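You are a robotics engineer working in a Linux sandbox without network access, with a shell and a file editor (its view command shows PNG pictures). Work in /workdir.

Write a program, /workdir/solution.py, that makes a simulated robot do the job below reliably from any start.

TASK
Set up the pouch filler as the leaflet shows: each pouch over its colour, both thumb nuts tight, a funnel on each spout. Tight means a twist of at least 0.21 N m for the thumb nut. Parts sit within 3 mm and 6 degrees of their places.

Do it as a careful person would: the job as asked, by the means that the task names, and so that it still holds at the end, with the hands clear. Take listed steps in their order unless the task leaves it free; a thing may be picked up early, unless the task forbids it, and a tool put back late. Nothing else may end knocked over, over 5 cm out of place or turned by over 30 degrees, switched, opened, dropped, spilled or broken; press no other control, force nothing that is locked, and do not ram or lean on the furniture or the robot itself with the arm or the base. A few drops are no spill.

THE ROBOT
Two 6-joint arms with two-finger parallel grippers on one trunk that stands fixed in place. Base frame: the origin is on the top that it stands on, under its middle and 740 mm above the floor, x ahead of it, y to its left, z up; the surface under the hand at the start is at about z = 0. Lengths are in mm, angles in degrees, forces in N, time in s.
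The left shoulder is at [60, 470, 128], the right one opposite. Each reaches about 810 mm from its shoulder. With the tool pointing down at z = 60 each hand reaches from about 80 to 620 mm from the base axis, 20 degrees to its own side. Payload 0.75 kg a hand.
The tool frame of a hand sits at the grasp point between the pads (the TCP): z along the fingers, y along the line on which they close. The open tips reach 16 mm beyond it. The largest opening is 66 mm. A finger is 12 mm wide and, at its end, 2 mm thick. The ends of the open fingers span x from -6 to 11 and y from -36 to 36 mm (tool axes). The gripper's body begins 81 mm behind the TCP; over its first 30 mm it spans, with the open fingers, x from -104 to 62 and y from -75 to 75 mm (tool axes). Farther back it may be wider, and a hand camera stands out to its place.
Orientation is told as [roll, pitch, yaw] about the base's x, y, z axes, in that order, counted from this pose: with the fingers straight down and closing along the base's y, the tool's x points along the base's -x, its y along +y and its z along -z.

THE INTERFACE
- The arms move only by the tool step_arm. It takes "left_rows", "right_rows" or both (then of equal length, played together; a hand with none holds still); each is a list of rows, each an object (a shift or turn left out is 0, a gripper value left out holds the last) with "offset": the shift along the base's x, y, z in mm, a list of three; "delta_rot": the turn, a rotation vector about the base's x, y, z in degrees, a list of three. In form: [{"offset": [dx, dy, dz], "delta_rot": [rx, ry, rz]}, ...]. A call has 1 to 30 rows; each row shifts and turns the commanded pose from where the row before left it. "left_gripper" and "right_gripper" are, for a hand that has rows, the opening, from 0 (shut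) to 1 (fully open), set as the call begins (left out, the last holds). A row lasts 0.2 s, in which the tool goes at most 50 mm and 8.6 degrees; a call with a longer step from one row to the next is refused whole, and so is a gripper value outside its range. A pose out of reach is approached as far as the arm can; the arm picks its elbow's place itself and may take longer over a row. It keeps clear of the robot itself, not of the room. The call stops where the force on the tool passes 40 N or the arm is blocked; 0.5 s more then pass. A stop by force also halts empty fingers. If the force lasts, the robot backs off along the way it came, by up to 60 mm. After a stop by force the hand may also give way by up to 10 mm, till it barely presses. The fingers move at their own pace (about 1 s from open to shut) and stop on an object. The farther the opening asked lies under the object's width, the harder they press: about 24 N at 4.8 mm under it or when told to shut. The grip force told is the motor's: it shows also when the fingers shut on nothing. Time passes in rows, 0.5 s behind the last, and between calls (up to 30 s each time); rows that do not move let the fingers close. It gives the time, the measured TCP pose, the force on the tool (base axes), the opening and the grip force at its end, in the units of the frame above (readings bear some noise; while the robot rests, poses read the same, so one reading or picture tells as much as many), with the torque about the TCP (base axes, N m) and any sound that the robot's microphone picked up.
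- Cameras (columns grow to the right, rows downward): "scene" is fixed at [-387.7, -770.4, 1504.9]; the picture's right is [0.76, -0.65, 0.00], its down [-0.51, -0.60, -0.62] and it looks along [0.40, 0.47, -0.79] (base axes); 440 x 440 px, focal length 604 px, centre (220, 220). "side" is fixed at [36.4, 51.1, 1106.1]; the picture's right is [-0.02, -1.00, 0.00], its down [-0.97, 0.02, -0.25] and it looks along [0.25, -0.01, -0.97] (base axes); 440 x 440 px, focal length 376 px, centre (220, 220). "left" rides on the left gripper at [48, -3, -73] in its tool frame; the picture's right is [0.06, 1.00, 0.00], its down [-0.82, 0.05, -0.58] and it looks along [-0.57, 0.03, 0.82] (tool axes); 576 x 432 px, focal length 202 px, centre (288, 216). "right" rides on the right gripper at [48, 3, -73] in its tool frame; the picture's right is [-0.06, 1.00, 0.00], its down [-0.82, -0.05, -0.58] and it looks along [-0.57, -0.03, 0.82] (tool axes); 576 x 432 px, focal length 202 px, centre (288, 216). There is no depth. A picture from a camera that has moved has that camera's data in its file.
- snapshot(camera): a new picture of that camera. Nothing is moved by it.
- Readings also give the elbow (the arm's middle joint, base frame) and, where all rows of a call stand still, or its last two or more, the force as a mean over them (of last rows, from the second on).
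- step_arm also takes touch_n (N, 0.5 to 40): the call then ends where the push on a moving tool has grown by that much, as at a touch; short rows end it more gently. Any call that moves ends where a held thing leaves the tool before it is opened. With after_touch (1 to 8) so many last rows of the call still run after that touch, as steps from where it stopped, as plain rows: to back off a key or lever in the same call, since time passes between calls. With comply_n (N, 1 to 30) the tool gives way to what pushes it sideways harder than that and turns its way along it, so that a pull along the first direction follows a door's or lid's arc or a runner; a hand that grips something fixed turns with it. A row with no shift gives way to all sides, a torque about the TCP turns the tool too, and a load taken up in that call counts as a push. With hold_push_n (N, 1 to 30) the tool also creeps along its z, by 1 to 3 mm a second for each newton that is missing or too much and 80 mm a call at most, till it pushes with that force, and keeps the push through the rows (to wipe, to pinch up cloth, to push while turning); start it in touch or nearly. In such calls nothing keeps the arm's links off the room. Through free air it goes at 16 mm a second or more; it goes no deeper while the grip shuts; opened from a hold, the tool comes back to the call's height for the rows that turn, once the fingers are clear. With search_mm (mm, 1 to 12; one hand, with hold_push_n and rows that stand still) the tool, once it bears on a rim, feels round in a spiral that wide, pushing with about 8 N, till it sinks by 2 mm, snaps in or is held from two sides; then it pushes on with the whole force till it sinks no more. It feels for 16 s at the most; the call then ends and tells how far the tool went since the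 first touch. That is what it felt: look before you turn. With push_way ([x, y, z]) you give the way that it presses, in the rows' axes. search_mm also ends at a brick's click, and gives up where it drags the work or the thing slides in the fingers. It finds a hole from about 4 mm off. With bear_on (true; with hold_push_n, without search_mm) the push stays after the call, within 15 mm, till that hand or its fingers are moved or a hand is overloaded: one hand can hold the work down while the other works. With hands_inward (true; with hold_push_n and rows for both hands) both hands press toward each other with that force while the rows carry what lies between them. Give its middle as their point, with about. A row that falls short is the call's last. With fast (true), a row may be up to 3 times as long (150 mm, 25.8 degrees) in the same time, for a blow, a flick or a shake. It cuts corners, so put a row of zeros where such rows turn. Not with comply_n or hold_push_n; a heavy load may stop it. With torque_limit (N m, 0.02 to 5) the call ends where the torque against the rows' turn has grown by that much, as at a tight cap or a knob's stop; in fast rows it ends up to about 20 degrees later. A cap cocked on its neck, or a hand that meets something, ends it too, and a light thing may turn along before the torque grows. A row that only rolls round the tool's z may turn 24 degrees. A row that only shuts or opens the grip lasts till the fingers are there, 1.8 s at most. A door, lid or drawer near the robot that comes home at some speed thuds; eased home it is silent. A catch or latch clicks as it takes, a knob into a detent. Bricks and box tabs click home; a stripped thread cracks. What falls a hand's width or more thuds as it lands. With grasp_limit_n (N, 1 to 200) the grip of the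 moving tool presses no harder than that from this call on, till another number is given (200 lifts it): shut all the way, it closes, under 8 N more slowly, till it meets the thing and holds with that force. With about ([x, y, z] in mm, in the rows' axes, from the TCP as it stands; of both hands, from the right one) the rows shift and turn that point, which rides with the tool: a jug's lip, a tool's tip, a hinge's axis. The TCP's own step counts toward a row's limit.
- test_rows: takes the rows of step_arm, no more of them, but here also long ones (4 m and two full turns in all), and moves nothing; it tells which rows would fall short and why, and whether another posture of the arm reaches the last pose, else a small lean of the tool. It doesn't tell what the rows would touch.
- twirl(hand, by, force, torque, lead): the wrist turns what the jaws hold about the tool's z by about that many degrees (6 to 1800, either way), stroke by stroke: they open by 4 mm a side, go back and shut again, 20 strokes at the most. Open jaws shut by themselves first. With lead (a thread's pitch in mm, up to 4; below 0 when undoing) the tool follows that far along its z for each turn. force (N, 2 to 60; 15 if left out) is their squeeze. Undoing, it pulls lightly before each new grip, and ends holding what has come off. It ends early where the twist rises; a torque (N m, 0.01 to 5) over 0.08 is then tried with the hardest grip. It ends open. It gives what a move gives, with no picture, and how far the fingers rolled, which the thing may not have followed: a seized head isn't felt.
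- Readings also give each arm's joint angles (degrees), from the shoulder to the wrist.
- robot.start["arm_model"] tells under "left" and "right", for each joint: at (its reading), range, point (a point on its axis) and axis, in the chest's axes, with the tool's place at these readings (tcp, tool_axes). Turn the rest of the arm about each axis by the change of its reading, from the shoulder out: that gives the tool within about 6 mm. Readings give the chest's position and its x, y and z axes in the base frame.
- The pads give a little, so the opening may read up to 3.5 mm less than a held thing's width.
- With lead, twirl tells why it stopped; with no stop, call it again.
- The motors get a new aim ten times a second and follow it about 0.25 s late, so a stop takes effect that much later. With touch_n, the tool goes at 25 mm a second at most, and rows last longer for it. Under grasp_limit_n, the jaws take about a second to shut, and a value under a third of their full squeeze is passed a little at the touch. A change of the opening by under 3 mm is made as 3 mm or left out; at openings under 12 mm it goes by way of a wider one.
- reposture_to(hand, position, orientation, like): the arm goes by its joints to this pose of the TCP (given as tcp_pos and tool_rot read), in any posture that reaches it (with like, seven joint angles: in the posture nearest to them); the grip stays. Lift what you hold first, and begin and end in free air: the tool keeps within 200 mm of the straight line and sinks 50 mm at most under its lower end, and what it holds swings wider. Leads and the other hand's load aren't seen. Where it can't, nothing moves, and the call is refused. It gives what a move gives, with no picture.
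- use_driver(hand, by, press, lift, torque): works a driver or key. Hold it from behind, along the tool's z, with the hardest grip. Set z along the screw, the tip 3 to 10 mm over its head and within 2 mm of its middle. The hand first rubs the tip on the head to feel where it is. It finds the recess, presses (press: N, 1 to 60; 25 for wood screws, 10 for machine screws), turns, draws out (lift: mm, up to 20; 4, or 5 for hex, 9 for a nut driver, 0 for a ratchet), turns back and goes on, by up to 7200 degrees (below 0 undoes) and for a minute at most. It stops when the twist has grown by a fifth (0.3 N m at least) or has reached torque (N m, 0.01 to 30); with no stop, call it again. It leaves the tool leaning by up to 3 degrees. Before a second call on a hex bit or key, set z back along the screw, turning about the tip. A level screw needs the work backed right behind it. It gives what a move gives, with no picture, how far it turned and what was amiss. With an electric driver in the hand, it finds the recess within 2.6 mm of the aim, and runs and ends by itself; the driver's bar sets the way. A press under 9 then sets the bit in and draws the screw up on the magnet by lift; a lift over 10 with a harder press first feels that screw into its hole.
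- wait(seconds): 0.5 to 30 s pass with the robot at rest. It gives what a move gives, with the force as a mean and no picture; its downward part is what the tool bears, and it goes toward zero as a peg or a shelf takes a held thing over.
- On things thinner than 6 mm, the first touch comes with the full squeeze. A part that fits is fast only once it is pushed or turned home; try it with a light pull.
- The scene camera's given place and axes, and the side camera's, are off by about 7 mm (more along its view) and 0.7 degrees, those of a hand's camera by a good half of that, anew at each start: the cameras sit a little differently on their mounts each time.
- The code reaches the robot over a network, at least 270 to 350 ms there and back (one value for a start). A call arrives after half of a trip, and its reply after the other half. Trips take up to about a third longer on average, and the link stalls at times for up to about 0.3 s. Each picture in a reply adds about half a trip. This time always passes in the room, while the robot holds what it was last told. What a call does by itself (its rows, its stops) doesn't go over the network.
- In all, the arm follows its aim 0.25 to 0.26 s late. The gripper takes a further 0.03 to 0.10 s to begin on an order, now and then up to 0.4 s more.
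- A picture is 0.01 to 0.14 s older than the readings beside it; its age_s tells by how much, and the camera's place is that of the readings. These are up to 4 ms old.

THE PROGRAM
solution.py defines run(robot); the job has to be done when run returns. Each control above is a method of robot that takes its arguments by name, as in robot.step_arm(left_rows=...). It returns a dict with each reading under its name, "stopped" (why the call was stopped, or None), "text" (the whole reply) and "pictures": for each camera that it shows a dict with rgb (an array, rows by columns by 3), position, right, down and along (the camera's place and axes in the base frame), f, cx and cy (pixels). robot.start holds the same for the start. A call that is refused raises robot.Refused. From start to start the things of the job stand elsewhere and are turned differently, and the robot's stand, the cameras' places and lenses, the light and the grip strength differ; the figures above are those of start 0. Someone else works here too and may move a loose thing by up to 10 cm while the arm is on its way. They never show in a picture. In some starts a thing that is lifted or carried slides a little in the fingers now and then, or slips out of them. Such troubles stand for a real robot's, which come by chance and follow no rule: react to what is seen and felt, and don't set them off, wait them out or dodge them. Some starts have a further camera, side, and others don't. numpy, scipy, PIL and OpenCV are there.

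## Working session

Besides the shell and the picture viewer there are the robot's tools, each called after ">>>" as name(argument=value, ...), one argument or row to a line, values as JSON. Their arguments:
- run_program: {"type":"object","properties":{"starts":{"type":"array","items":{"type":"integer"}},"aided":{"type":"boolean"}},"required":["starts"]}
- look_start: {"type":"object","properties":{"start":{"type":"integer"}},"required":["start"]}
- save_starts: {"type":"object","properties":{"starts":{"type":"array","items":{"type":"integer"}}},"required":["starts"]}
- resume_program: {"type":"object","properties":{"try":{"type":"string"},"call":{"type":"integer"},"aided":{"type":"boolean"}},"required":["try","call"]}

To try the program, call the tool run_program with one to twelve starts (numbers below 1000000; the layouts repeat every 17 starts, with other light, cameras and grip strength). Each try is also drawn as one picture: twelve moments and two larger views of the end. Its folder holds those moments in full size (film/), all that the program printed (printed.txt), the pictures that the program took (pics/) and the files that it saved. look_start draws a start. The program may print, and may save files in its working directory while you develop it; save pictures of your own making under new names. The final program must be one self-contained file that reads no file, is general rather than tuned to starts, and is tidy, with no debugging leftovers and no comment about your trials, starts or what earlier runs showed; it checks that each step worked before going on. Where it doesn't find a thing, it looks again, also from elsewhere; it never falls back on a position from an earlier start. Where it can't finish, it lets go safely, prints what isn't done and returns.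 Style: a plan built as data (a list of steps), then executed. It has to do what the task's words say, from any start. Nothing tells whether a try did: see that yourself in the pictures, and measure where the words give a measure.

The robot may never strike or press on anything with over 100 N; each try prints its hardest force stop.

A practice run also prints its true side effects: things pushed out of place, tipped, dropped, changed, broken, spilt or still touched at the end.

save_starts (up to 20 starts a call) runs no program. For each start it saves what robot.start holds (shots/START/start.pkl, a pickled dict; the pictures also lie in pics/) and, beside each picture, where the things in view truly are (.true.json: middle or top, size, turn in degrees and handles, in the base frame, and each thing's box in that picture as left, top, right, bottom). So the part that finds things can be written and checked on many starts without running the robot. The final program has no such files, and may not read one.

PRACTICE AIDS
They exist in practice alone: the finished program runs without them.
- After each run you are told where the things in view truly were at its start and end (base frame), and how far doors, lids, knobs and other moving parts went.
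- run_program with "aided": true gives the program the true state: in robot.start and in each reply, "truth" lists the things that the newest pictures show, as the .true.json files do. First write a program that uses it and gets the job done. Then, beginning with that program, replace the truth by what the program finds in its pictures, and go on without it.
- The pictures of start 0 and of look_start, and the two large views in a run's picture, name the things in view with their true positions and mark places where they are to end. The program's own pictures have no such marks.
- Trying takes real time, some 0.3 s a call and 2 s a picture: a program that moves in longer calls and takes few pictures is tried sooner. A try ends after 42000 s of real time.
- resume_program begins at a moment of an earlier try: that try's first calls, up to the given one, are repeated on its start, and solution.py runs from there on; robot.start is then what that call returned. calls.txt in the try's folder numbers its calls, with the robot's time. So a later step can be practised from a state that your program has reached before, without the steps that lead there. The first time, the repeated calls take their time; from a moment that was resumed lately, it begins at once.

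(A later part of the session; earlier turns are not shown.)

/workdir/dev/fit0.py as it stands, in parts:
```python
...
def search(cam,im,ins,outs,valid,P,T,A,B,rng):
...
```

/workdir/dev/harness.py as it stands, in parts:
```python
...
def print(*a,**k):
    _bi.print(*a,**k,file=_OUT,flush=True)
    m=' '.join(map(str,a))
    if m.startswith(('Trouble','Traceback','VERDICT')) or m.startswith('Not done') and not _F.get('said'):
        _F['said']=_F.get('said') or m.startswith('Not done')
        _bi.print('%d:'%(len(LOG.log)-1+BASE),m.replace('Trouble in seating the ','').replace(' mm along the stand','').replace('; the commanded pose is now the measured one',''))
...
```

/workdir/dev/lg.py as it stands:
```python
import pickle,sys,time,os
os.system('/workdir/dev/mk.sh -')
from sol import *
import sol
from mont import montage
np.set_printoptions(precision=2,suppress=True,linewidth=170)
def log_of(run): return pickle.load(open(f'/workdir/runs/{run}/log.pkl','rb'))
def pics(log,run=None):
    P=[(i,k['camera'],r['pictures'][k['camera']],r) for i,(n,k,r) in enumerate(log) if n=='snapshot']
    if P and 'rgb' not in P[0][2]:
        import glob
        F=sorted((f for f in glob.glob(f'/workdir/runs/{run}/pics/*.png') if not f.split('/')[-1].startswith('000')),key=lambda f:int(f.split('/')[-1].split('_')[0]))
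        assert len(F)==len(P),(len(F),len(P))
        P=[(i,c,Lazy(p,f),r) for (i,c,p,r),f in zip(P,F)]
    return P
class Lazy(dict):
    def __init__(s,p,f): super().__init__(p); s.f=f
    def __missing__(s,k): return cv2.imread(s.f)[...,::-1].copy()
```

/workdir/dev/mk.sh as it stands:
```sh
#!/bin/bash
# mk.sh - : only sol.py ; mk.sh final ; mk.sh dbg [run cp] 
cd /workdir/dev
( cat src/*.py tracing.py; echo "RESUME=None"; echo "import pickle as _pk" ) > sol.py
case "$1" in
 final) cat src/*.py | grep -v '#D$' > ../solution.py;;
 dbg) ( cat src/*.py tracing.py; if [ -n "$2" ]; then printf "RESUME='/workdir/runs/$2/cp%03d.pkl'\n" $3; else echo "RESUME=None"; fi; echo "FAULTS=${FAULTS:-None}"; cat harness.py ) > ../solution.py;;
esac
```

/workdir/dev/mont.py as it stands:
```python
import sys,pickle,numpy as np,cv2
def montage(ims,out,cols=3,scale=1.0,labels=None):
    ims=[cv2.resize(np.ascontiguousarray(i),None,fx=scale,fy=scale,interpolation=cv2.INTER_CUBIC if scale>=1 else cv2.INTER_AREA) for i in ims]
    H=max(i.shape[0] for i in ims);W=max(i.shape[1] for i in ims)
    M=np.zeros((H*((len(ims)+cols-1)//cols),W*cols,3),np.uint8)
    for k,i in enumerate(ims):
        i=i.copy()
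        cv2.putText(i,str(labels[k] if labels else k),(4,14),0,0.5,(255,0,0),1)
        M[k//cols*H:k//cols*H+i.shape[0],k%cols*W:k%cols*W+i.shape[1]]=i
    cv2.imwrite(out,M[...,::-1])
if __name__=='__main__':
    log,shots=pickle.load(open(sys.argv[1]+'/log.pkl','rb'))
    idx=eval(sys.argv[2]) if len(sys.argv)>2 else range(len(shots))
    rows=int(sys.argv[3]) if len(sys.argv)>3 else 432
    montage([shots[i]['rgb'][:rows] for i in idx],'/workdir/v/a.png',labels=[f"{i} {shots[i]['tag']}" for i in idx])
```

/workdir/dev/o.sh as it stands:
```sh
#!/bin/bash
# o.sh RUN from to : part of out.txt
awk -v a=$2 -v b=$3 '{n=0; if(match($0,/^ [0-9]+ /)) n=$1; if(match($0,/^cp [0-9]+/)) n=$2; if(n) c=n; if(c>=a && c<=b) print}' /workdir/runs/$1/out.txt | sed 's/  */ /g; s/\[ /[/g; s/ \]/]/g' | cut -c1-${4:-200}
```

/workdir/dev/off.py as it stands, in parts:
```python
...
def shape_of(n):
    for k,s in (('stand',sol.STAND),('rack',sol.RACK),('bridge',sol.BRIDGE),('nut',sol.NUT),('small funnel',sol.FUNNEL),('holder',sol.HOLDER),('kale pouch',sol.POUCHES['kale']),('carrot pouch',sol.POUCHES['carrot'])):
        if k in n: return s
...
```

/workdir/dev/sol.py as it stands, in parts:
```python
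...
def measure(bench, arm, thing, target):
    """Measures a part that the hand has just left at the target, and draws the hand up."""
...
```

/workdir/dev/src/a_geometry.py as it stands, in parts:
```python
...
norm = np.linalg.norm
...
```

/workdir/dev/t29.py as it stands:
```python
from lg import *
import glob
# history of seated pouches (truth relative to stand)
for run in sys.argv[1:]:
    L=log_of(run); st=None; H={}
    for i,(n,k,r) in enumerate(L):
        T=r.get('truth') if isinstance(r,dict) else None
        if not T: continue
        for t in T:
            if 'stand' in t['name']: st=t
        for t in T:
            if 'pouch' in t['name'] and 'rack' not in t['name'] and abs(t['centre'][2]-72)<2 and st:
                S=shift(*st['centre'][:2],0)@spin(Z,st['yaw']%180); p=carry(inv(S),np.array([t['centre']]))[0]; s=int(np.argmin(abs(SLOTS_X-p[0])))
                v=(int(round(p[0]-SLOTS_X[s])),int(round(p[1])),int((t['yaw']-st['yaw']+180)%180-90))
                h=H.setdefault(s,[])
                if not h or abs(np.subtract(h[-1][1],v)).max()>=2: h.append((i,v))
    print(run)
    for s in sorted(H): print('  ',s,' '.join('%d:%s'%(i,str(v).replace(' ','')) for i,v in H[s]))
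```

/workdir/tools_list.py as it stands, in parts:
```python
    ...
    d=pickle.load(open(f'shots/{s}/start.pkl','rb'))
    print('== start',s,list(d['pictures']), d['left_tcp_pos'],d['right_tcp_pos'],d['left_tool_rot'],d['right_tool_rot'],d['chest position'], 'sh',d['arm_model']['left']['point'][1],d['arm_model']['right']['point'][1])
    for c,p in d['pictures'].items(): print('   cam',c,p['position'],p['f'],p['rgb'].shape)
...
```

```bash
cd /workdir/dev; ls /workdir/runs/028_start91/pics 2>&1 | head -3; grep -n "def pics" -A14 lg.py; python3 t29.py 028_start91 028_start84 028_start96; ./o.sh 028_start91 165 250 260; ./o.sh 028_start91 600 900 260
```

```text
ls: cannot access '/workdir/runs/028_start91/pics': No such file or directory
8:def pics(log,run=None):
9-    P=[(i,k['camera'],r['pictures'][k['camera']],r) for i,(n,k,r) in enumerate(log) if n=='snapshot']
10-    if P and 'rgb' not in P[0][2]:
11-        import glob
12-        F=sorted((f for f in glob.glob(f'/workdir/runs/{run}/pics/*.png') if not f.split('/')[-1].startswith('000')),key=lambda f:int(f.split('/')[-1].split('_')[0]))
13-        assert len(F)==len(P),(len(F),len(P))
14-        P=[(i,c,Lazy(p,f),r) for (i,c,p,r),f in zip(P,F)]
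15-    return P
16-class Lazy(dict):
17-    def __init__(s,p,f): super().__init__(p); s.f=f
18-    def __missing__(s,k): return cv2.imread(s.f)[...,::-1].copy()
028_start91
   0 259:(-172,-77,-89) 277:(0,1,0) 278:(-2,1,0) 279:(-1,-1,0)
   1 238:(0,0,0)
   2 201:(2,1,4) 202:(0,-1,4) 764:(3,1,4) 771:(0,-1,7)
   3 159:(1,1,1) 163:(1,-1,2) 826:(-1,-1,2)
028_start84
   0 342:(-233,-127,61) 419:(-206,-33,-85) 437:(0,0,0) 550:(0,-2,1)
   1 399:(-1,-2,0) 843:(-3,-2,0) 845:(-1,-2,0)
   2 357:(-1,-3,1) 358:(-2,-1,1) 361:(0,-2,1)
   3 317:(-2,-4,-1) 320:(-2,-2,0)
028_start96
   0 321:(-163,60,3) 438:(-202,-44,21) 497:(-3,-1,1) 500:(1,-3,1) 541:(0,0,-1) 762:(2,0,-1) 1083:(0,0,-1)
   1 456:(-1,-1,-2) 947:(1,0,-2) 959:(3,1,-2) 960:(0,0,-2)
   2 337:(-1,-1,2) 340:(0,0,5) 381:(0,-3,-1) 416:(0,-1,-1) 1003:(3,0,-1) 1004:(0,-1,-1) 1021:(2,-1,-1) 1025:(4,0,-1) 1026:(5,0,2) 1027:(0,-1,3) 1044:(1,1,3)
   3 301:(-1,-4,0) 1084:(1,-1,0)
 167 measure stand s0.92/21 e[0. 0. -1.2] y-0.6 t0.0/0 kale s0.98/53 e[1.3 -0.3 -0.5] y-0.6 t0.0/0 slip [0.3 -0.9 0. -0.1 -0.2 0.1]
 result [2. 0.3 0.8 -0. 0. 2.]
cp 168 cp 168 STEP kale right 0.4 [454. -372.] [361. 32.] lean 20>20 tilt 0>0
 171 approach kale s0.90/79 e[-5.4 -0.9 -1.4] y-0.7 t0.0/0 slip [0. 0. 0.1 0. 0.2 0.]
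 173 approach kale s0.91/81 e[-5.1 -1.1 -1.5] y-0.2 t0.0/0 slip [-0. 0. 0.5 -0.3 -0. -0.]
 175 approach kale s0.88/81 e[-5.1 -0.8 -1.5] y-0.9 t0.0/0 slip [-0. -0. -0.1 -0.4 -0.1 0.]
 gripped 10.9 [-0.2 -0.3 0.7] 7.7
 184 pick kale s0.09/68 e[-5.7 -0.7 -0.9] y-5.1 t0.3/0 slip [0. 0. 0. 0. 0. 0.]
 190 seat stand s0.91/31 e[0. 0. -1.2] y-0.6 t0.0/0 kale s0.11/77 e[0.5 -1.9 -0.2] y-4.7 t0.6/1 slip [0.9 -2.1 -0.5 0.1 0.1 -0.2]
 192 seat rack s0.96/25 e[-0. 0. -0.2] y-0.6 t0.0/0 kale s0.06/68 e[0.4 -1.8 -0.4] y-4.5 t0.2/0 slip [0.3 -1.9 -0.3 0.1 -0. -0.1]
 over [-0.6 0.2 40.4] z4 [-0.2 -0.2 4.3] end [-0.5 -0.5 1.3 0. -0.1 0.3]
 206 measure rack s0.83/34 e[-0. 0. -0.2] y-0.6 t0.0/0 kale s0.95/30 e[-0.6 0.8 -1.] y-1.0 t0.0/0 slip [0.2 -1. -0.2 -0. -0.1 0.1]
 result [-0.4 0.4 0.3 -0. 0. 3.6]
cp 207 cp 207 STEP carrot right 0.1 [308. -235.] [358. -23.] lean 10>10 tilt 0>0
 211 approach carrot s0.80/71 e[-3.2 0.8 -1.1] y-0.0 t0.0/0 slip [0.2 -0.8 -0.3 -0. -0. 0.2]
 213 approach carrot s0.81/79 e[-3.5 0.8 -0.9] y-0.3 t0.0/0 slip [-0.2 -1. 0.3 -0.1 -0.1 0.1]
 216 approach carrot s0.78/80 e[-3.9 0.4 -0.6] y-0.4 t0.0/0 slip [-0.7 -1.3 -0.4 0. -0.2 0.1]
 gripped 10.9 [-0.6 0.1 -1.4] 8.5
 223 pick carrot s0.07/69 e[-2.8 2.2 0.1] y-0.3 t0.3/0 slip [0.6 -0.6 -0.4 -0. 0. 0.2]
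 228 seat stand s0.98/41 e[0. 0. -1.2] y-0.6 t0.0/0 carrot s0.08/58 e[0.4 0.8 0.2] y0.0 t0.3/0 slip [-0.1 -1.5 -0.3 0.1 0. 0.]
 230 seat stand s0.95/38 e[0. 0. -1.2] y-0.6 t0.0/0 carrot s0.04/58 e[-0.1 0.3 1.] y-0.7 t0.4/1 slip [-0.1 -1.6 -0.2 0.1 -0. -0.]
 over [0.3 -0.9 44.] z4 [-0. 0.1 2.5] end [-0.1 0.1 2.2 0.1 -0. -0.1]
 244 measure rack s0.92/37 e[-0. 0. -0.2] y-0.6 t0.0/0 carrot s0.90/37 e[-0.7 -0.5 -1.1] y-1.1 t0.0/0 slip [-0.2 -1.4 0. 0. -0.1 0.]
 result [0.1 -0. 0.2 0. -0. 0.5]
cp 245 STEP carrot right 0.1 [416. -259.] [354. -80.] lean 10>10 tilt 0>0
 248 approach carrot s0.73/70 e[-4.4 -0.8 -1.4] y-0.7 t0.0/0 slip [-0.3 -1.1 0.3 -0. -0.2 0.]
 608 measure bridge s0.92/12 e[0. 1. -0.1] y-0.6 t0.0/0 funnel s0.97/31 e[-0.4 1.3 -0.2] y0.0 t0.1/0 slip [0.4 0.2 1. -0.1 -0.1 -0.]
 result [-0.1 -0.4 0.2 -0.1 -0.1 0.1]
cp 609 STEP funnel left 0.7 [426. 479.] [357. -22.] lean 30>30 tilt 0>0
 613 approach funnel s0.93/57 e[6.7 -1.1 -1.1] y0.0 t0.0/0 slip [-0.1 0.1 -1.8 0.1 0.1 -0.]
 616 approach funnel s0.95/61 e[6.9 -1.1 -1.] y0.0 t0.0/0 slip [-0. 0. -1.6 0.2 0.2 0.]
 618 approach funnel s0.94/63 e[6.8 -1. -0.9] y0.0 t0.0/0 slip [0. -0. -1.4 0. 0.2 0.]
 gripped 51.2 [-1.1 -0.2 -1.] 32.9
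 follow funnel 0.52>0.62 kept
 625 pick funnel s0.52/59 e[7. -1.1 1.1] y0.0 t0.1/0 slip [0. 0. 0. 0. 0. 0.]
 630 seat stand s0.90/32 e[0. 0. -1.2] y-0.6 t0.0/0 funnel s0.82/49 e[0.7 0.3 0.2] y0.0 t0.3/0 slip [0.4 0.9 0.1 -0.2 0. 0.]
 632 seat bridge s0.97/31 e[0. 1. -0.1] y-0.6 t0.0/0 funnel s0.93/41 e[0.7 -0.2 0.6] y0.0 t0.5/1 slip [0.4 0.2 0.1 -0.1 0.1 0.1]
 over [-0.1 0.9 16.4] z4 [0.7 0.6 5.8] press [1.1 -0.2 -0.6] end [1.1 -0.2 -0.6 -0.4 -0.1 0.5]
 645 measure carrot s0.69/28 e[-0.7 -0.5 -1.1] y-1.1 t0.0/0 funnel s0.96/25 e[-0.4 0.8 -0.8] y0.0 t0.9/0 slip [0.5 0.4 0.3 -0. 0.1 0.1]
 result [0.3 -0.3 -0.4 0.9 0.2 0.]
cp 646 STEP funnel left 0.3 [536. 434.] [361. 33.] lean 20>20 tilt 0>0
 follow funnel 0.05>0.06 kept
 650 approach funnel s0.05/54 e[-21.4 62.2 -1.4] y0.0 t0.0/0 slip [-1.1 0.3 -0.9 0. 0.1 0.]
Trouble in seating the funnel at +28 mm along the stand: the funnel is no longer where it was seen
scene sta[359 4] hol[451 286] fun[606 244] fun[563 367] gauge [0. -8.1]
cp 716 STEP funnel left 0.3 [563. 367.] [361. 33.] lean 20>20 tilt 0>0
 721 approach funnel s0.98/54 e[4.5 -2.7 -1.5] y0.0 t0.2/0 slip [-1.1 0.3 -1.9 0. -0. 0.1]
 724 approach funnel s0.98/56 e[5.2 -2.8 -1.3] y0.0 t0.2/0 slip [-0.2 -0.4 -1.8 0.2 -0.1 -0.1]
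 727 approach funnel s0.98/58 e[2.5 -2.7 -1.2] y0.0 t0.2/0 slip [-3.2 -0.1 -1.2 0.1 -0.2 -0.]
 gripped 49.7 [0.4 -0.3 -0.9] 32.7
 734 pick funnel s0.96/47 e[4.4 -2.6 -1.5] y0.0 t0.6/0 slip [-0.2 -0. -1.5 0. 0. 0.]
 738 seat stand s0.98/39 e[0. 0. -1.2] y-0.6 t0.0/0 funnel s0.97/33 e[0.9 0.8 -0.6] y0.0 t0.2/1 slip [0.7 0.5 -0.1 0. 0.2 0.1]
 740 seat stand s0.93/38 e[0. 0. -1.2] y-0.6 t0.0/0 funnel s0.95/18 e[0.6 0.8 -0.4] y0.0 t0.6/1 slip [0.6 0.6 0.2 -0.1 0.1 0.1]
 BIAS 305 over [0.8 -1.2 14.6] z4 [-0.3 0.2 8.8] peck [3.5 0.1 8.8] peck [-2.2 1.1 8.8] peck [3.3 -1.4 8.6] peck [-1. 2.3 7.3] press [-1.2 2.4 7.3] search [4. -1.1 8.4] end [5.9 -3.8 8.4 -1.4 -0.5 0.2]
 follow funnel 0.29>0.95 [1. -0.1 1.1 -0.2 -12.7 0.6]
 776 seat stand s0.96/40 e[0. 0. -1.2] y-0.6 t0.0/0 funnel s0.97/36 e[1.1 0.3 -0.6] y0.0 t12.5/13 slip [0.8 0.5 -0.1 0.2 0.1 0.1]
 778 seat stand s0.95/40 e[0. 0. -1.2] y-0.6 t0.0/0 funnel s0.95/20 e[1.2 1.3 -0.5] y0.0 t0.3/0 slip [0.3 1.4 -0.1 -0. 0.2 0.]
 over [0.5 0.7 16.5] z4 [0.9 0.7 5.7] press [0.1 1. -0.8] end [0.1 1. -0.8 -0.1 -0.6 -0.1]
 790 measure stand s0.96/46 e[0. 0. -1.2] y-0.6 t0.0/0 funnel s0.92/12 e[0.9 1.1 -0.8] y0.0 t0.6/0 slip [0.1 0.7 -0. -0. 0.2 0.1]
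 result [0.1 -0. -0.4 0.6 -0.1 -0.]
cp 791 STEP funnel left 0.3 [606. 245.] [365. 90.] lean 20>20 tilt 0>0
 796 approach funnel s0.94/33 e[4.2 -3.6 -1.8] y0.0 t0.0/0 slip [-0. -0.5 -2.2 -0. -0. 0.1]
 799 approach funnel s0.94/30 e[4.3 -3.2 -1.7] y0.0 t0.0/0 slip [-0. -0.3 -1.4 -0.3 -0. 0.1]
 802 approach funnel s0.97/31 e[4.5 -3.3 -1.5] y0.0 t0.0/0 slip [-0. -0.2 -1.5 -0.4 -0.1 -0.]
 gripped 51.0 [0.4 -0.2 0.3] 32.9
 follow funnel 0.40>0.93 [-1.5 0. 0.3 -0. 0.4 1.]
 809 pick funnel s0.94/16 e[3.7 -3. 0.5] y0.0 t0.9/0 slip [0. 0.3 -0.2 0. -0. -0.]
 816 seat stand s0.96/36 e[0. 0. -1.2] y-0.6 t0.0/0 funnel s0.97/33 e[2.1 1.4 0.] y0.0 t0.6/1 slip [0.5 0.7 0.1 -0.1 0.2 0.]
 818 seat stand s0.95/36 e[0. 0. -1.2] y-0.6 t0.0/0 funnel s0.96/24 e[2.1 1.1 0.2] y0.0 t0.2/1 slip [-0.1 0.6 0. -0.1 0.1 0.]
 over [-0.2 -0.4 16.6] z4 [0.2 0.8 5.3] press [-0. 0.5 0.] end [-0. 0.5 0. -0.5 -0. 0.2]
 832 measure stand s0.94/32 e[0. 0. -1.2] y-0.6 t0.0/0 funnel s0.95/19 e[1.1 1.2 -0.6] y0.0 t0.2/0 slip [0.2 1.3 0.3 -0.1 0.1 0.]
 result [-0.3 0. -0.1 0.2 -0. 0.]
cp 833 follow carrot 0.47>0.49 kept
 survey carrot [357. -25. 71.] 0.47/76
cp 868 VERDICT r0.0 b1.0 p0.6y2 f1.7 p0.7y7 f1.6 p0.8 f1.5 p0.7 f1.5 n0.8 n0.9 cpu 101
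```

```bash
cd /workdir/dev; ./o.sh 028_start84 50 230 260; echo; ./o.sh 028_start82 50 330 260; echo;  ./o.sh 028_start92 50 230 260
```

```text
cp 53 RELAY bridge left 1.5 [222. 5.] [184. -20.] lean 15>15 tilt 0>0
 59 approach bridge s0.97/98 e[-0.3 -0.4 -0.1] y0.2 t0.0/0 slip [0.4 0.8 -0.8 0.1 -0.1 0.]
 62 approach bridge s0.97/98 e[-0.3 -1.1 -0.3] y0.2 t0.0/0 slip [0.7 0.1 -1. 0.1 0. 0.]
 65 approach bridge s0.96/97 e[-0.8 -1. -0.3] y0.3 t0.0/0 slip [0.1 0.6 -1. 0. 0. 0.2]
 gripped 43.4 [0.2 -0.2 -1.2] 31.9
 72 pick bridge s0.85/87 e[-0.9 -0.3 0.8] y0.1 t0.3/1 slip [-0.3 0.6 -0.6 0.2 -0.1 0.1]
 75 put_down bridge s0.83/87 e[-0.6 -1.9 0.3] y1.0 t0.5/1 slip [0.6 0.3 -1.1 0.2 -0. 0.1]
 85 put_down bridge s0.97/96 e[-0.3 -0.9 -0.4] y0.2 t0.0/0 slip [0.4 1.1 -1.4 0. 0. 0.1]
cp 86 RELAY nut right 3.3 [489. -60.] [125. -81.] lean 10>10 tilt 0>0
 91 approach nut s0.79/24 e[-0.1 0.9 -0.4] y0.0 t0.0/0 slip [0.6 -1.3 -0.6 -0. -0. 0.1]
 93 approach nut s0.84/25 e[0.5 0.9 -0.4] y0.0 t0.0/0 slip [1.2 -1.5 -0.8 -0. -0.1 0.1]
 96 approach nut s0.72/26 e[0.7 0.5 -0.4] y0.0 t0.0/0 slip [1. -2.1 -0.9 -0. -0.2 0.]
 gripped 27.8 [0.5 -0.8 1.2] 32.6
 follow nut 0.59>0.93 [0.7 0.1 0.8 -0.3 1.3 -0.]
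 104 pick nut s0.93/14 e[0.5 1.9 2.] y0.0 t1.3/0 slip [0.6 -1.5 -0.2 0. -0.2 0.1]
 108 put_down nut s0.93/14 e[-1.3 -2. 2.1] y0.0 t0.4/1 slip [-0.3 1.1 -0.1 0. 0.2 0.1]
 118 put_down nut s0.96/26 e[-0.7 -1.5 0.3] y0.0 t0.0/0 slip [-0.2 1.1 -0.4 0.1 0.2 -0.]
cp 119 RELAY nut left 10.2 [342. 220.] [126. -17.] lean 15>15 tilt 0>0
 127 approach nut s0.96/24 e[-2.1 0.1 0.3] y0.0 t0.0/0 slip [0.8 -1. 0.3 0. 0.1 0.]
Trouble in seating the rack at +0 mm along the stand: stopped in row 7 (left hand): the force on the tool passed its limit at 44 N (the readings are from after the stop); the commanded pose is now the measured one
scene bri[184 -20] sta[350 11] rac[105 263] hol[447 298] kal[492 -300] kal[66 -149] car[237 -286] car[398 -276] nut[123 -85] fun[406 256] fun[281 409] fun[574 339] fun[472 486] nut[348 218] gauge [2.3 1.9]
cp 206 RELAY nut left 10.2 [342. 220.] [126. -17.] lean 15>15 tilt 0>0
 213 approach nut s0.96/24 e[-2.3 0.6 0.1] y0.0 t0.0/0 slip [0.6 -0.6 0.5 -0. -0. 0.]
 216 approach nut s0.92/24 e[-2.1 0.9 0.5] y0.0 t0.0/0 slip [0.5 -0.3 0.3 0. -0.3 -0.1]
 219 approach nut s0.90/25 e[-2.2 0.5 0.7] y0.0 t0.0/0 slip [0.9 -0.8 0.6 -0. -0.2 0.1]
 gripped 27.7 [-0.2 -0.2 -0.5] 32.1
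 follow nut 0.00>0.93 [-2.1 0. 0.2 -0.1 -0.6 0.7]
 226 pick nut s0.94/14 e[-1.9 0.5 0.7] y0.0 t0.8/0 slip [0.7 -0.6 0.2 0.1 0. 0.1]

cp 53 RELAY bridge right 3.5 [246. -1.] [184. 46.] lean 10>10 tilt 0>0
 57 approach bridge s0.97/102 e[-0.6 0.1 0.] y-0.1 t0.0/0 slip [-0.3 -0.1 -0.7 0.1 -0.1 -0.2]
 59 approach bridge s0.97/103 e[-0.1 1. -0.2] y0.1 t0.0/0 slip [0.4 0.9 -0.7 0.1 -0.1 -0.]
 62 approach bridge s0.96/103 e[0. 1.1 -0.4] y0.2 t0.0/0 slip [0.8 0.9 -0.8 0.1 -0. 0.1]
 gripped 43.6 [-0. -0.7 -2.] 28.9
 follow bridge 0.80>0.94 [-0.9 0.2 -0.6 -0.4 -1.3 -0.1]
 69 pick bridge s0.95/93 e[-1.5 0.5 0.1] y-0.2 t1.1/1 slip [-0.8 -0.4 0.1 -0. -0.1 -0.1]
 72 put_down bridge s0.92/93 e[-0.3 0.1 -0.9] y0.3 t0.8/1 slip [0.4 -0.4 -0.4 0.1 -0.1 -0.]
 82 put_down bridge s0.97/104 e[-0.4 -0.9 -0.5] y0.2 t0.0/0 slip [0.4 -1.4 -0.5 0.1 -0.1 0.]
cp 83 RELAY nut left 3.4 [476. 45.] [88. 140.] lean 15>15 tilt 0>0
 88 approach nut s0.67/27 e[-0.1 1.5 0.7] y0.0 t0.0/0 slip [0.2 0.6 -0.8 -0.1 0. -0.1]
 91 approach nut s0.74/29 e[-0.1 2.1 1.4] y0.0 t0.0/0 slip [0.1 0.5 -0.4 -0. -0. -0.1]
 94 approach nut s0.74/29 e[0.1 2.5 1.7] y0.0 t0.0/0 slip [0.4 0.7 -0.1 -0.1 -0.2 -0.1]
 gripped 27.6 [-0.1 2.4 -0.8] 28.8
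 follow nut 0.00>0.94 [-1.2 0. -0.9 0.2 -0. 0.1]
 103 pick nut s0.94/16 e[0. 1.6 0.8] y0.0 t0.3/0 slip [0.2 0.5 -0.4 -0.1 -0.1 -0.1]
 107 put_down nut s0.94/16 e[-0.8 -0.9 -0.6] y0.0 t0.8/1 slip [-0.5 -0.4 -0.3 -0.1 0.1 -0.]
 117 put_down nut s0.80/29 e[-1.1 -0.4 0.2] y0.0 t0.0/0 slip [-0.3 -0. -0.4 -0.2 0.1 -0.]
cp 118 STEP rack left 2.3 [168. 308.] [345. 12.] lean 20>20 tilt 0>0
 follow rack 0.09>0.09 kept
 122 approach rack s0.09/89 e[37.2 50.2 -0.5] y0.0 t0.0/0 slip [-0.8 -0.4 -0.2 -0. 0.1 -0.]
Trouble in seating the rack at +0 mm along the stand: the rack is no longer where it was seen
scene bri[185 45] sta[353 12] hol[453 298] kal[332 -240] kal[488 -205] car[182 -256] car[115 -120] nut[88 140] nut[409 -201] fun[582 296] fun[500 120] fun[444 458] fun[497 -48] rac[122 268] gauge [6.3 2.2]
cp 198 STEP rack left 1.9 [125. 263.] [347. 12.] lean 10>10 tilt 0>0
 203 approach rack s0.90/89 e[-1.1 -0.7 -0.3] y0.1 t0.0/0 slip [-0.6 1.5 0.7 -0. 0.2 0.]
 206 approach rack s0.94/85 e[-0.8 -0.8 -0.7] y0.2 t0.0/0 slip [-0.9 1.4 0.4 -0.1 0.1 0.]
 208 approach rack s0.93/73 e[-0.6 -1.2 -1.] y0.1 t0.0/0 slip [-0.5 1. -0. -0.1 0.1 -0.]
 gripped 16.8 [-0.4 -0. -1.6] 28.5
 follow rack 0.26>0.93 [-0.9 0.1 -0.2 0.1 -0.1 -0.]
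 215 pick rack s0.94/46 e[-0.3 -1.1 -1.2] y0.3 t0.2/0 slip [-0.6 0.3 -0. -0. 0. 0.1]
 222 seat stand s0.00/0 e[0. 0. -0.8] y0.6 t0.1/0 rack s0.98/46 e[-2.3 0.7 -0.4] y-0.3 t0.1/0 slip [-0.5 0.4 -0.2 0.1 -0.1 0.]
 225 seat stand s0.00/0 e[0. 0. -0.8] y0.6 t0.1/0 rack s0.98/46 e[-1.7 0.5 -0.6] y0.5 t0.2/0 slip [-0. 0.1 0.2 0.1 -0.1 0.]
 over [-0.3 0.1 10.1] z4 [-0.2 -0.6 4.5] press [0.6 -0.5 2.6] end [0.6 -0.5 2.6 -0.1 0. 0.1]
 237 measure stand s0.99/87 e[0. 0. -0.8] y0.6 t0.1/0 rack s0.98/83 e[-0.3 1.1 -0.1] y0.4 t1.7/1 slip [1.6 0.4 0.3 -0. 0.2 -0.]
 result [-0.5 -0.4 2.7 -1.5 0.6 -0.3]
Trouble in seating the rack at +0 mm along the stand: the rack sits off its place
 survey carrot [116. -120. 59.] 0.58/340
scene bri[185 44] sta[353 12] hol[453 298] kal[332 -240] kal[488 -205] car[182 -256] car[116 -120] nut[88 140] nut[409 -201] fun[582 296] fun[500 120] fun[444 458] fun[497 -48] rac[353 12] gauge [6.5 2.3]
cp 316 STEP rack left 1.7 [357. 12.] [357. 12.] lean 1>0 tilt 1>0
 320 approach rack s0.91/92 e[-0.5 0.7 -0.] y0.4 t1.6/1 slip [-0.8 0.2 0. -0. -0. -0.]
 323 approach rack s0.87/82 e[-0.4 -0.4 0.2] y0.4 t1.1/1 slip [-0.9 0. 0.4 -0.1 -0. 0.]
 326 approach rack s0.85/65 e[-0.3 0.1 -0.2] y0.5 t1.2/1 slip [-0.7 1. -0.2 -0.1 0.1 0.1]
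 gripped 16.8 [0.6 0.4 -2.1] 29.4
 follow rack 0.76>0.86 kept

cp 53 RELAY nut left 3.1 [473. 72.] [149. 142.] lean 0>0 tilt 0>0
 58 approach nut s0.74/26 e[-0.6 0.9 -0.7] y0.0 t0.0/0 slip [0.1 1.7 -0. -0.2 -0. -0.]
 61 approach nut s0.79/27 e[0.1 1.3 -0.1] y0.0 t0.0/0 slip [0.6 1.5 -0.1 -0.2 0. -0.1]
 64 approach nut s0.86/27 e[0.1 1.6 0.5] y0.0 t0.0/0 slip [0.6 1.6 -0.1 -0.2 0. -0.]
 gripped 27.7 [-0.1 -0.7 -1.] 26.1
 follow nut 0.53>0.88 [-1. -0. -0.8 0.2 -0.3 -0.1]
 72 pick nut s0.88/16 e[-0.3 1.2 0.] y0.0 t0.1/0 slip [0.2 1.6 0.2 -0.1 0. -0.]
 76 put_down nut s0.88/16 e[-1.8 -2.5 1.1] y0.0 t0.6/1 slip [1. 1.3 -0.1 -0.1 0.1 0.1]
 86 put_down nut s0.96/27 e[-1.8 -2.5 0.3] y0.0 t0.0/0 slip [1. 1.7 -0.2 0.2 0.2 0.]
cp 87 STEP rack left 1.1 [302. 329.] [355. -3.] lean 0>0 tilt 0>0
 91 approach rack s0.97/94 e[-3.3 -1. -0.9] y0.7 t0.0/0 slip [-0.5 -0.1 -0.8 -0.2 0.1 -0.1]
 93 approach rack s0.98/83 e[-3.3 -1.3 -1.1] y0.7 t0.0/0 slip [-0.5 0. -0.6 -0.2 0.1 -0.2]
 96 approach rack s0.97/68 e[-2. -1. -1.3] y0.7 t0.0/0 slip [0.6 0.1 -0.9 -0.1 0.1 -0.2]
 gripped 16.8 [-0.2 -0.3 -0.2] 26.1
 105 pick rack s0.89/45 e[-1.7 -0.7 -1.7] y-0.1 t0.3/0 slip [0.6 -0.5 -0.8 -0. 0.2 -0.1]
 follow rack 0.78>0.78 kept
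 112 seat stand s0.99/66 e[0. 0. -1.5] y0.5 t0.1/0 rack s0.78/45 e[-0.7 -0.7 -0.4] y0.6 t0.2/0 slip [0.4 0.7 0.8 0. 0.1 0.1]
 follow rack 0.76>0.76 kept
 115 seat stand s0.98/49 e[0. 0. -1.5] y0.5 t0.1/0 rack s0.76/45 e[-1.4 -0.2 -0.5] y0.3 t0.4/1 slip [0.4 1.2 1. -0.1 0. 0.]
 over [-0.4 0.3 12.3] z4 [0.7 -0.6 4.9] press [0.4 -0.5 2.9] end [0.4 -0.5 2.9 -0.2 -0.1 -0.]
 127 measure stand s0.97/67 e[0. 0. -1.5] y0.5 t0.1/0 rack s0.68/80 e[-0.9 2.8 0.] y0.6 t2.9/1 slip [0.3 1.5 0.9 -0.2 -0. 0.]
 result [0.4 -1.2 3.6 -2.9 -0.5 0.1]
Trouble in seating the rack at +0 mm along the stand: the rack sits off its place
 survey funnel [466. 161. 25.] 0.19/338
 survey funnel [106. 244. 28.] 0.55/126
scene bri[201 24] sta[359 -3] hol[447 298] kal[315 -311] kal[468 -240] car[338 -380] car[142 -246] nut[151 140] nut[435 -335] fun[451 440] fun[580 382] fun[106 244] rac[359 -6] fun[474 156]T72 gauge [2.3 2.3]
```

```bash
cd /workdir/dev; python3 t30.py 2>&1 | cut -c1-220 | tail -30; grep -h BIAS /workdir/runs/028_*/out.txt | sed 's/  */ /g; s/\[ /[/g; s/ \]/]/g' | sed 's/over \[[^]]*\]//; s/end .*//' | cut -c1-200
```

```text
021_start50 1428 e -0.5  2.1  1.6  [ 0.8 0.9 16.8] z4 [ 0.4 -1.2 10. ] press [ 0.2 -0.8 10. ] search [1.1 1.4 0.7] end [ 1.1 1.4 0.7 -1.6 0.1 -0.1] [0.0, 0.0, 4.0, 1.0]
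021_start51 975 e 1.6 2.6 3.6  [-0.7 -0.7 15.3] z4 [1.3 1.1 3.4] press [1.4 0.6 3.5] search [ 3.6 -4. 2.4] end [ 3.6 -4. 2.4 -1.2 -0.1 0.3] [0.0, 0.0, 0.0, 0.0]
021_start53 983 e -1.8 -0.9  1.   [-0. -0.1 14.9] z4 [0.3 1.3 9.8] press [-0.2 0.7 10.1] search [-0.5 12.7 3.2] end [-0.5 12.7 3.2 1.5 -1.9 -0.2] [0.0, 0.0, 0.0, 2.0]
023_start64 1405 e -1.6  1.3 -0.5  [-1. -0.4 16.4] z4 [ 1.2 -1.2 8.9] press [ 1.3 -1.2 9. ] search [1.1 3.2 0.3] end [ 1.1 3.2 0.3 -1.1 0.2 0. ] [0.0, 2.0, 0.0, 0.0]
024_start68 752 e -2.  -3.9  1.8  [-0.3 0.2 15.7] z4 [ 0.1 -1.8 8.7] press [ 0.1 -2. 8.7] search [-1.4 -5.1 2.1] end [-1.4 -5.1 2.1 -2. -0.4 0.3] [0.0, 0.0, 0.0, 0.0]
024_start71 971 e -0.6 -3.6 -2.4  [-0.2 -0.2 16. ] z4 [ 0.7 -1. 7.1] press [ 0.1 -1.6 7. ] search [-0.8 -6.8 -1.5] end [-0.8 -6.8 -1.5 -1.9 -1. 0.1] [0.0, 1.0, 0.0, 0.0]
024_start79 783 e 0.4 1.  0.5  [ 0.8 0.8 16.9] z4 [-0.5 -0.3 9.5] press [-0.4 0.1 9.3] search [ 1. 3.9 -0.7] end [ 1. 3.9 -0.7 -2. -0.5 -0.1] [0.0, 6.0, 0.0, 0.0]
027_start80 664 e 0.  0.  0.5  [-0.7 0.8 17.4] z4 [-0.6 -0.5 7.1] press [-1.2 0.3 6.3] search [0.1 2.1 1. ] end [ 0.1 2.1 1. -1.5 0.6 -2.5] [0.0, 0.0, 0.0, 0.0]
027_start80 706 e 0.6 0.8 0.4  [ 0.6 0.4 16.4] z4 [-0.8 -0.1 7.1] press [-1.1 0.6 7.1] search [-1.4 4. 0.7] end [-1.4 4. 0.7 -1.9 -0.6 -2.6] [0.0, 0.0, 1.0, 0.0]
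027_start85 698 e  0.6 -0.6  0.9  [ 0. 0.5 16.6] z4 [0.4 0.8 7.1] press [0.2 1.3 6.7] search [1.1 0.6 0.1] end [ 1.1 0.6 0.1 -1. -0.4 0.7] [0.0, 0.0, 0.0, 0.0]
027_start86 937 e -0.5 -0.2 -0.2  [-0.7 0.6 17. ] z4 [-0. -0.1 7. ] press [-0.4 0.2 6.8] search [-0.7 -0. 0.3] end [-0.7 -0. 0.3 -1.6 -0.6 0.5] [0.0, 0.0, 0.0, 0.0]
027_start87 749 e -2.1 -1.9  0.6  [ 0.6 -0.8 16. ] z4 [1. 1.1 9.7] press [1. 0.8 9.8] search [-2.8 -0.6 0.2] end [-2.8 -0.6 0.2 1.4 -0.8 -0.5] [0.0, 0.0, 5.0, 0.0]
028_start102 777 e 0.1 2.9 4.1  [-0.4 0.7 15.7] z4 [1. 0.4 4.6] press [0.8 0.4 4.6] search [-1. 3.2 2.9] end [-1. 3.2 2.9 -0.2 -1.3 2.4] [0.0, 0.0, 0.0, 1.0]
028_start92 982 e -0.2 -0.2 -0.9  [-0.4 1. 15.2] z4 [ 1.3 -0.9 8.1] press [ 1.2 -1. 8.1] search [-0.7 -0.7 -1.1] end [-0.7 -0.7 -1.1 -2.1 0. -0.2] [0.0, 0.0, 0.0, 0.0]
028_start97 725 e -0.7 -0.1 -0.3  [-1.1 0.2 17.3] z4 [ 0. -0.8 8.1] press [-0.9 0.6 6.5] search [-0.7 0.1 -0.4] end [-0.7 0.1 -0.4 -0.5 0.3 0.3] [0.0, 0.0, 0.0, 0.0]
028_start98 817 e  0.5  0.8 -1.7  [ 0.8 -0.3 14.7] z4 [1.2 1.6 5.2] press [0.9 1.5 4.6] search [ 0.6 -0. -1.6] end [ 0.6 -0. -1.6 -1.2 0.3 0.5] [0.0, 0.0, 0.0, 0.0]
yaw [(0, 121), (2, 50), (3, 11), (4, 3), (5, 1), (6, 1), (7, 1)]
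167 17
[((False, 0.0), 133), ((False, 1.0), 14), ((True, 0.0), 8), ((True, 1.0), 3), ((True, 2.0), 2), ((True, 4.0), 1), ((True, 5.0), 1), ((True, 6.0), 1)]
r [1.   1.16 1.4  2.2 ]
b [1.  1.4 2.  2. ]
p [1.1 2.1 2.1 3. ]
f [1.1 2.1 2.1 3. ]
n [1.   1.57 2.04 2.6 ]
 BIAS 283  z4 [1.4 0.8 5.6] press [1.2 1.2 0.9] 
 BIAS 114  z4 [0.8 -0.1 4.6] press [1.7 -1.5 0.] 
 BIAS 218  z4 [1.2 -0.8 8.2] press [1. -0.7 8.2] search [2.8 -0.1 -0.5] 
 BIAS 22  z4 [-0.6 -0.1 6.8] press [-1.6 -0.9 -0.4] 
 BIAS 51  z4 [-0.5 -0.9 4.5] press [-0.9 0.3 -0.2] 
 BIAS 7  z4 [0.3 0.4 8.3] peck [2.8 0.4 8.3] peck [-2. 2.2 8.2] peck [2.5 -1.1 8.6] peck [-1. 2.9 8.2] peck [0.6 -3. 8.3] peck [1.9 2.5 9.1] peck [-3.3 -1.7 3.4] press [-3.5 -1.7 -0.7] 
 BIAS 238  z4 [0.4 -0.4 7.3] press [0.9 -1.1 7.] search [0.1 1.8 -2.5] 
 BIAS 279  z4 [0.6 -0.9 9.7] peck [3. -0.1 9.7] peck [-2.4 0.4 9.6] peck [1.3 -2.5 9.9] peck [0.6 3.3 4.3] press [0.2 3.9 0.2] 
 BIAS 64  z4 [-0.5 -1.5 4.9] press [-0.6 -2.2 -0.4] 
 BIAS 226  z4 [-0.7 -1.3 9.3] peck [3.3 1.1 3.2] press [3. 2.1 -0.3] 
 BIAS 203  z4 [0.2 -0.2 9.] peck [3.8 0.1 6.4] press [3.8 -0. -0.2] 
 BIAS 305  z4 [-0.3 0.2 8.8] peck [3.5 0.1 8.8] peck [-2.2 1.1 8.8] peck [3.3 -1.4 8.6] peck [-1. 2.3 7.3] press [-1.2 2.4 7.3] search [4. -1.1 8.4] 
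 BIAS 206  z4 [1.8 0.9 2.9] press [2. 0.4 -0.1] 
 BIAS 107  z4 [0.1 0.1 5.] press [-0.3 0.4 0.2] 
 BIAS 105  z4 [-1.6 -1.1 9.2] peck [2.1 -1.9 4.2] press [1.7 -0.6 0.5] 
 BIAS 176  z4 [-0.3 -0.1 9.8] peck [4.6 0.8 6.5] press [4.1 1.4 0.4] 
 BIAS 76  z4 [0.4 -1.2 10.3] peck [3.4 -0.5 10.4] peck [-3.1 -0.1 10.2] peck [-0.3 -4.7 4.8] press [-0.2 -4.8 1.] 
 BIAS 94  z4 [-0.2 -0.7 9.] peck [3.5 -0. 9.2] peck [-1.5 1. 9.2] peck [2.1 -3.2 9.2] peck [-0.6 1.4 8.9] peck [0. -3.6 8.9] peck [2. 2.1 9.] peck [-4. -2.6 8.9] press [-4.1 -2. 9.6] search [0.2 -7.2 
 BIAS 91  z4 [0.6 -0.3 10.5] peck [3.5 -2.6 10.5] peck [-2.5 0.1 10.7] peck [2.1 -2.6 10.6] peck [0.1 1.2 10.8] peck [-1.2 -3.4 6.2] press [-1. -3.7 1.2] 
 BIAS 92  z4 [-1.5 -1.3 4.9] press [-1.6 -2.1 0.4] 
 BIAS 108  z4 [-0.4 -1.1 5.1] press [-0.4 -1. 0.8] 
 BIAS 55  z4 [-1.9 -1.2 5.7] press [-1.4 -2.1 0.1] 
```

```bash
cd /workdir/dev; cat calls.py; python3 calls.py 028_start84 120 132; python3 - <<'EOF'
from lg import *
L=log_of('028_start92'); last=None
for i,(n,k,r) in enumerate(L[:200]):
    for t in (r.get('truth') or []) if isinstance(r,dict) else []:
        if 'small funnel' in t['name'] and norm(np.subtract(t['centre'][:2],(472,161)))<60:
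            v=(t['centre'],t['tilt'])
            if v!=last: print(i,n,v,r['left_tcp_pos'] if 'left_tcp_pos' in r else '')
            last=v
EOF
python3 - <<'EOF'
import glob,re
for f in sorted(glob.glob('/workdir/runs/02[3-8]*/out.txt')):
    t=open(f).read()
    for m in re.finditer(r'seat [^\n]*rack s[^\n]*\n +over([^\n]*)\n \d+ measure[^\n]* rack s[^\n]* t(\S+)/(\d+)[^\n]*\n  result ([^\n]*)',t):
        if ' kale ' in m[0].split('\n')[0] or ' carrot ' in m[0].split('\n')[0]: continue
        print(f.split('/')[-2],re.sub(r'\s+',' ',re.search(r'press.*?(?=end)',m[1])[0] if 'press' in m[1] else ''),'tilt',m[2],m[3])
EOF
```

```text
from lg import *
L=log_of(sys.argv[1]); a,b=int(sys.argv[2]),int(sys.argv[3])
for i,(n,k,r) in list(enumerate(L))[a:b]:
    if isinstance(r,str): print(i,n,'REFUSED',r); continue
    h=k.get('hand') or ('left' if 'left_rows' in k else 'right')
    if n=='snapshot': print(i,'snap'); continue
    rows=k.get(h+'_rows',[]); tot=np.sum([x['offset'] for x in rows],0) if rows else ''
    ex={a:b for a,b in r.items() if not a.startswith(('left','right','chest','text','truth','pictures','time')) and b is not None}
    print(i,n[:4],h[0],len(rows),tot,{a:(round(b,2) if isinstance(b,float) else b) for a,b in k.items() if 'rows' not in a and a not in('hand','like','position','orientation') and b is not None} or '','t%.0f'%r['time'],r[h+'_tcp_pos'],r[h+'_force'],'w',r[h+'_gripper_width'],r[h+'_finger_force'],ex or '')
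    if len(sys.argv)>4: print('    ',r['text'][:int(sys.argv[4])].replace('\n',' | '))
120 step r 5 [ 20.51 -36.    13.07]  t257 [149.4, -121.2, 101.0] [-0.1, 4.1, -0.7] w 42.8 0.1 
121 step r 14 [ 176.54 -280.89  199.75]  t261 [328.3, -402.5, 302.4] [0.1, 1.1, -2.7] w 42.8 0.1 
122 step l 30 [   2.08 -151.2  -168.98] {'left_gripper': 0.7} t268 [328.4, 252.6, 138.6] [-0.4, 0.7, 2.2] w 46.4 0.0 
123 step l 3 [-4.51 -6.54 -7.2 ] {'left_gripper': 0.7} t269 [323.7, 246.4, 130.6] [-0.4, -0.8, 1.7] w 46.4 0.1 
124 step l 5 [ -2.76 -33.82 -44.81] {'left_gripper': 0.7} t271 [317.5, 215.1, 80.9] [-2.6, 2.0, 0.8] w 46.4 0.0 
125 step l 5 [22.11  1.47 -1.03] {'left_gripper': 0.7} t273 [339.4, 215.8, 80.9] [-1.5, 1.7, -0.7] w 46.4 0.0 
126 step l 2 [ 0.56 -0.15  0.18]  t274 [339.6, 215.6, 81.0] [-2.1, 2.1, 0.1] w 46.4 0.1 
127 snap
128 step l 7 [  0.98   2.71 -31.12]  t277 [344.4, 210.9, 69.8] [-1.1, 2.6, 3.2] w 46.1 0.1 {'stopped': 'stopped in row 7 (left hand): the force on the tool passed its limit at 44 N (the readings are from after the stop); the commanded pose is now the measured one', 'stops so far': '1, the hardest at 44 N', 'stopped in row 7 (left hand)': 'the force on the tool passed its limit at 44 N (the readings are from after the stop); the commanded pose is now the measured one'}
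129 repo l 0   t279 [344.4, 210.7, 69.9] [-0.4, 0.3, 0.5] w 43.4 0.0 {'stops so far': '1, the hardest at 44 N'}
130 step l 2 [-0.  -0.2  0.1]  t280 [344.5, 210.7, 70.0] [0.5, -1.3, -1.2] w 43.4 0.0 {'stops so far': '1, the hardest at 44 N'}
131 step l 3 [0. 0. 0.] {'left_gripper': 0.88} t282 [346.6, 216.3, 70.9] [-3.0, 9.1, 3.6] w 57.3 0.1 {'stops so far': '1, the hardest at 44 N'}
0 start ([472.0, 161.0, 28.0], 0) [342.9, 80.6, 216.1]
56 step_arm ([474.0, 154.0, 21.0], 72) [470.0, 68.8, 79.2]
023_start52 press [ 0.4 -0.6 3.5] search [-0.2 0.3 0.4]  tilt 0.1 0
023_start55 press [ 2. -0.1 0.8]  tilt 0.3 0
023_start56 press [-0.2 -1.1 4.9] search [-0.8 0.6 -0.2]  tilt 0.2 0
023_start57 press [ 0. -2.8 3.5] search [ 0.2 1.2 -0.8]  tilt 0.3 0
023_start58 press [-0.4 -1.2 2.4]  tilt 1.5 1
023_start59 press [-0.2 -1. -0.6]  tilt 0.0 0
023_start60 press [-0.2 -0.6 4.7] search [ 0.2 -0.4 -0.4]  tilt 0.4 0
023_start61 press [-0. 0.1 1.5]  tilt 0.0 0
023_start62 press [ 2. 0. -0.4]  tilt 0.2 0
023_start63 press [-0.6 -0.7 -0.1]  tilt 0.3 0
023_start64 press [-0.4 0.1 1.5]  tilt 0.3 0
024_start68 press [0.4 0.2 0.4]  tilt 0.1 0
024_start69 press [0.7 0.3 4.5] search [ 2.7 -0.1 -0.6]  tilt 0.3 0
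024_start70 press [0.2 0.1 6.1] search [-1.2 1.5 2.4]  tilt 0.2 0
024_start71 press [ 2.6 -1.7 1.4]  tilt 0.6 0
024_start72 press [ 1.3 0.2 -0.6]  tilt 0.1 0
024_start73 press [ 0.3 -0.8 0.2]  tilt 0.2 0
024_start74 press [-0.1 0.2 -0.4]  tilt 0.1 0
024_start75 press [-0.2 -1.4 3.2] search [-1. -1. -0.3]  tilt 0.2 0
024_start76 press [-0.7 -0. -0.1]  tilt 0.3 0
024_start77 press [-0.1 -0.4 -0.3]  tilt 0.2 0
024_start79 press [-1.1 0.2 3.5] search [-2.6 1.4 1.9]  tilt 0.2 0
024_start94 press [ 0.2 -0.8 4.3] search [ 0.8 -1. -0.7]  tilt 0.3 0
027_start65 press [ 1.3 -2.6 -0.1]  tilt 0.3 0
027_start66 press [ 0.5 -0.5 -0.3]  tilt 1.0 0
027_start78 press [-0.1 0.5 6.5] search [-0.8 -0.1 4.7]  tilt 3.6 3
027_start78 press [-0.1 0.7 0.3]  tilt 0.4 0
027_start80 press [-2.3 -0.7 0.9]  tilt 0.5 0
027_start81 press [ 1.4 -0.5 -0.4]  tilt 0.2 0
027_start85 press [-0. -0.4 0.2]  tilt 0.2 0
027_start86 press [ 0. -1. 3.] search [ 0.1 0.7 -0.8]  tilt 0.3 0
027_start87 press [-0.8 -0.7 1.9]  tilt 0.1 0
027_start88 press [-1.4 -1.7 3.4] search [-2.4 -1.6 -1. ]  tilt 0.1 0
027_start89 press [ 1.3 0.2 -1.9]  tilt 0.1 0
027_start90 press [-0.1 0.2 0.8]  tilt 0.3 0
028_start102 press [-0.7 -0.3 -0. ]  tilt 0.1 0
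028_start103 press [ 2.3 -2.9 3.1] search [ 1.3 1.5 -0.7]  tilt 0.1 0
028_start82 press [ 0.6 -0.5 2.6]  tilt 1.7 1
028_start82 press [-0.4 -1.1 2. ]  tilt 0.3 0
028_start83 press [0.2 0.9 4.9] search [-0.4 1.1 2.1]  tilt 0.2 0
028_start84 press [ 1.8 -1.1 2.3]  tilt 0.2 0
028_start91 press [ 1.2 0.7 -0.2]  tilt 0.1 0
028_start92 press [ 0.4 -0.5 2.9]  tilt 2.9 1
028_start92 press [1.3 1.2 3.5] search [ 0.9 -0.1 -0.3]  tilt 0.3 0
028_start93 press [ 0.1 -0.5 -0.2]  tilt 0.1 0
028_start95 press [ 0.9 -0.9 0.4]  tilt 0.0 0
028_start97 press [ 0.5 -0.7 5.7] search [-2.6 -0.9 -0.1]  tilt 0.3 0
028_start98 press [ 0.9 0.7 -0.1]  tilt 0.1 0
```

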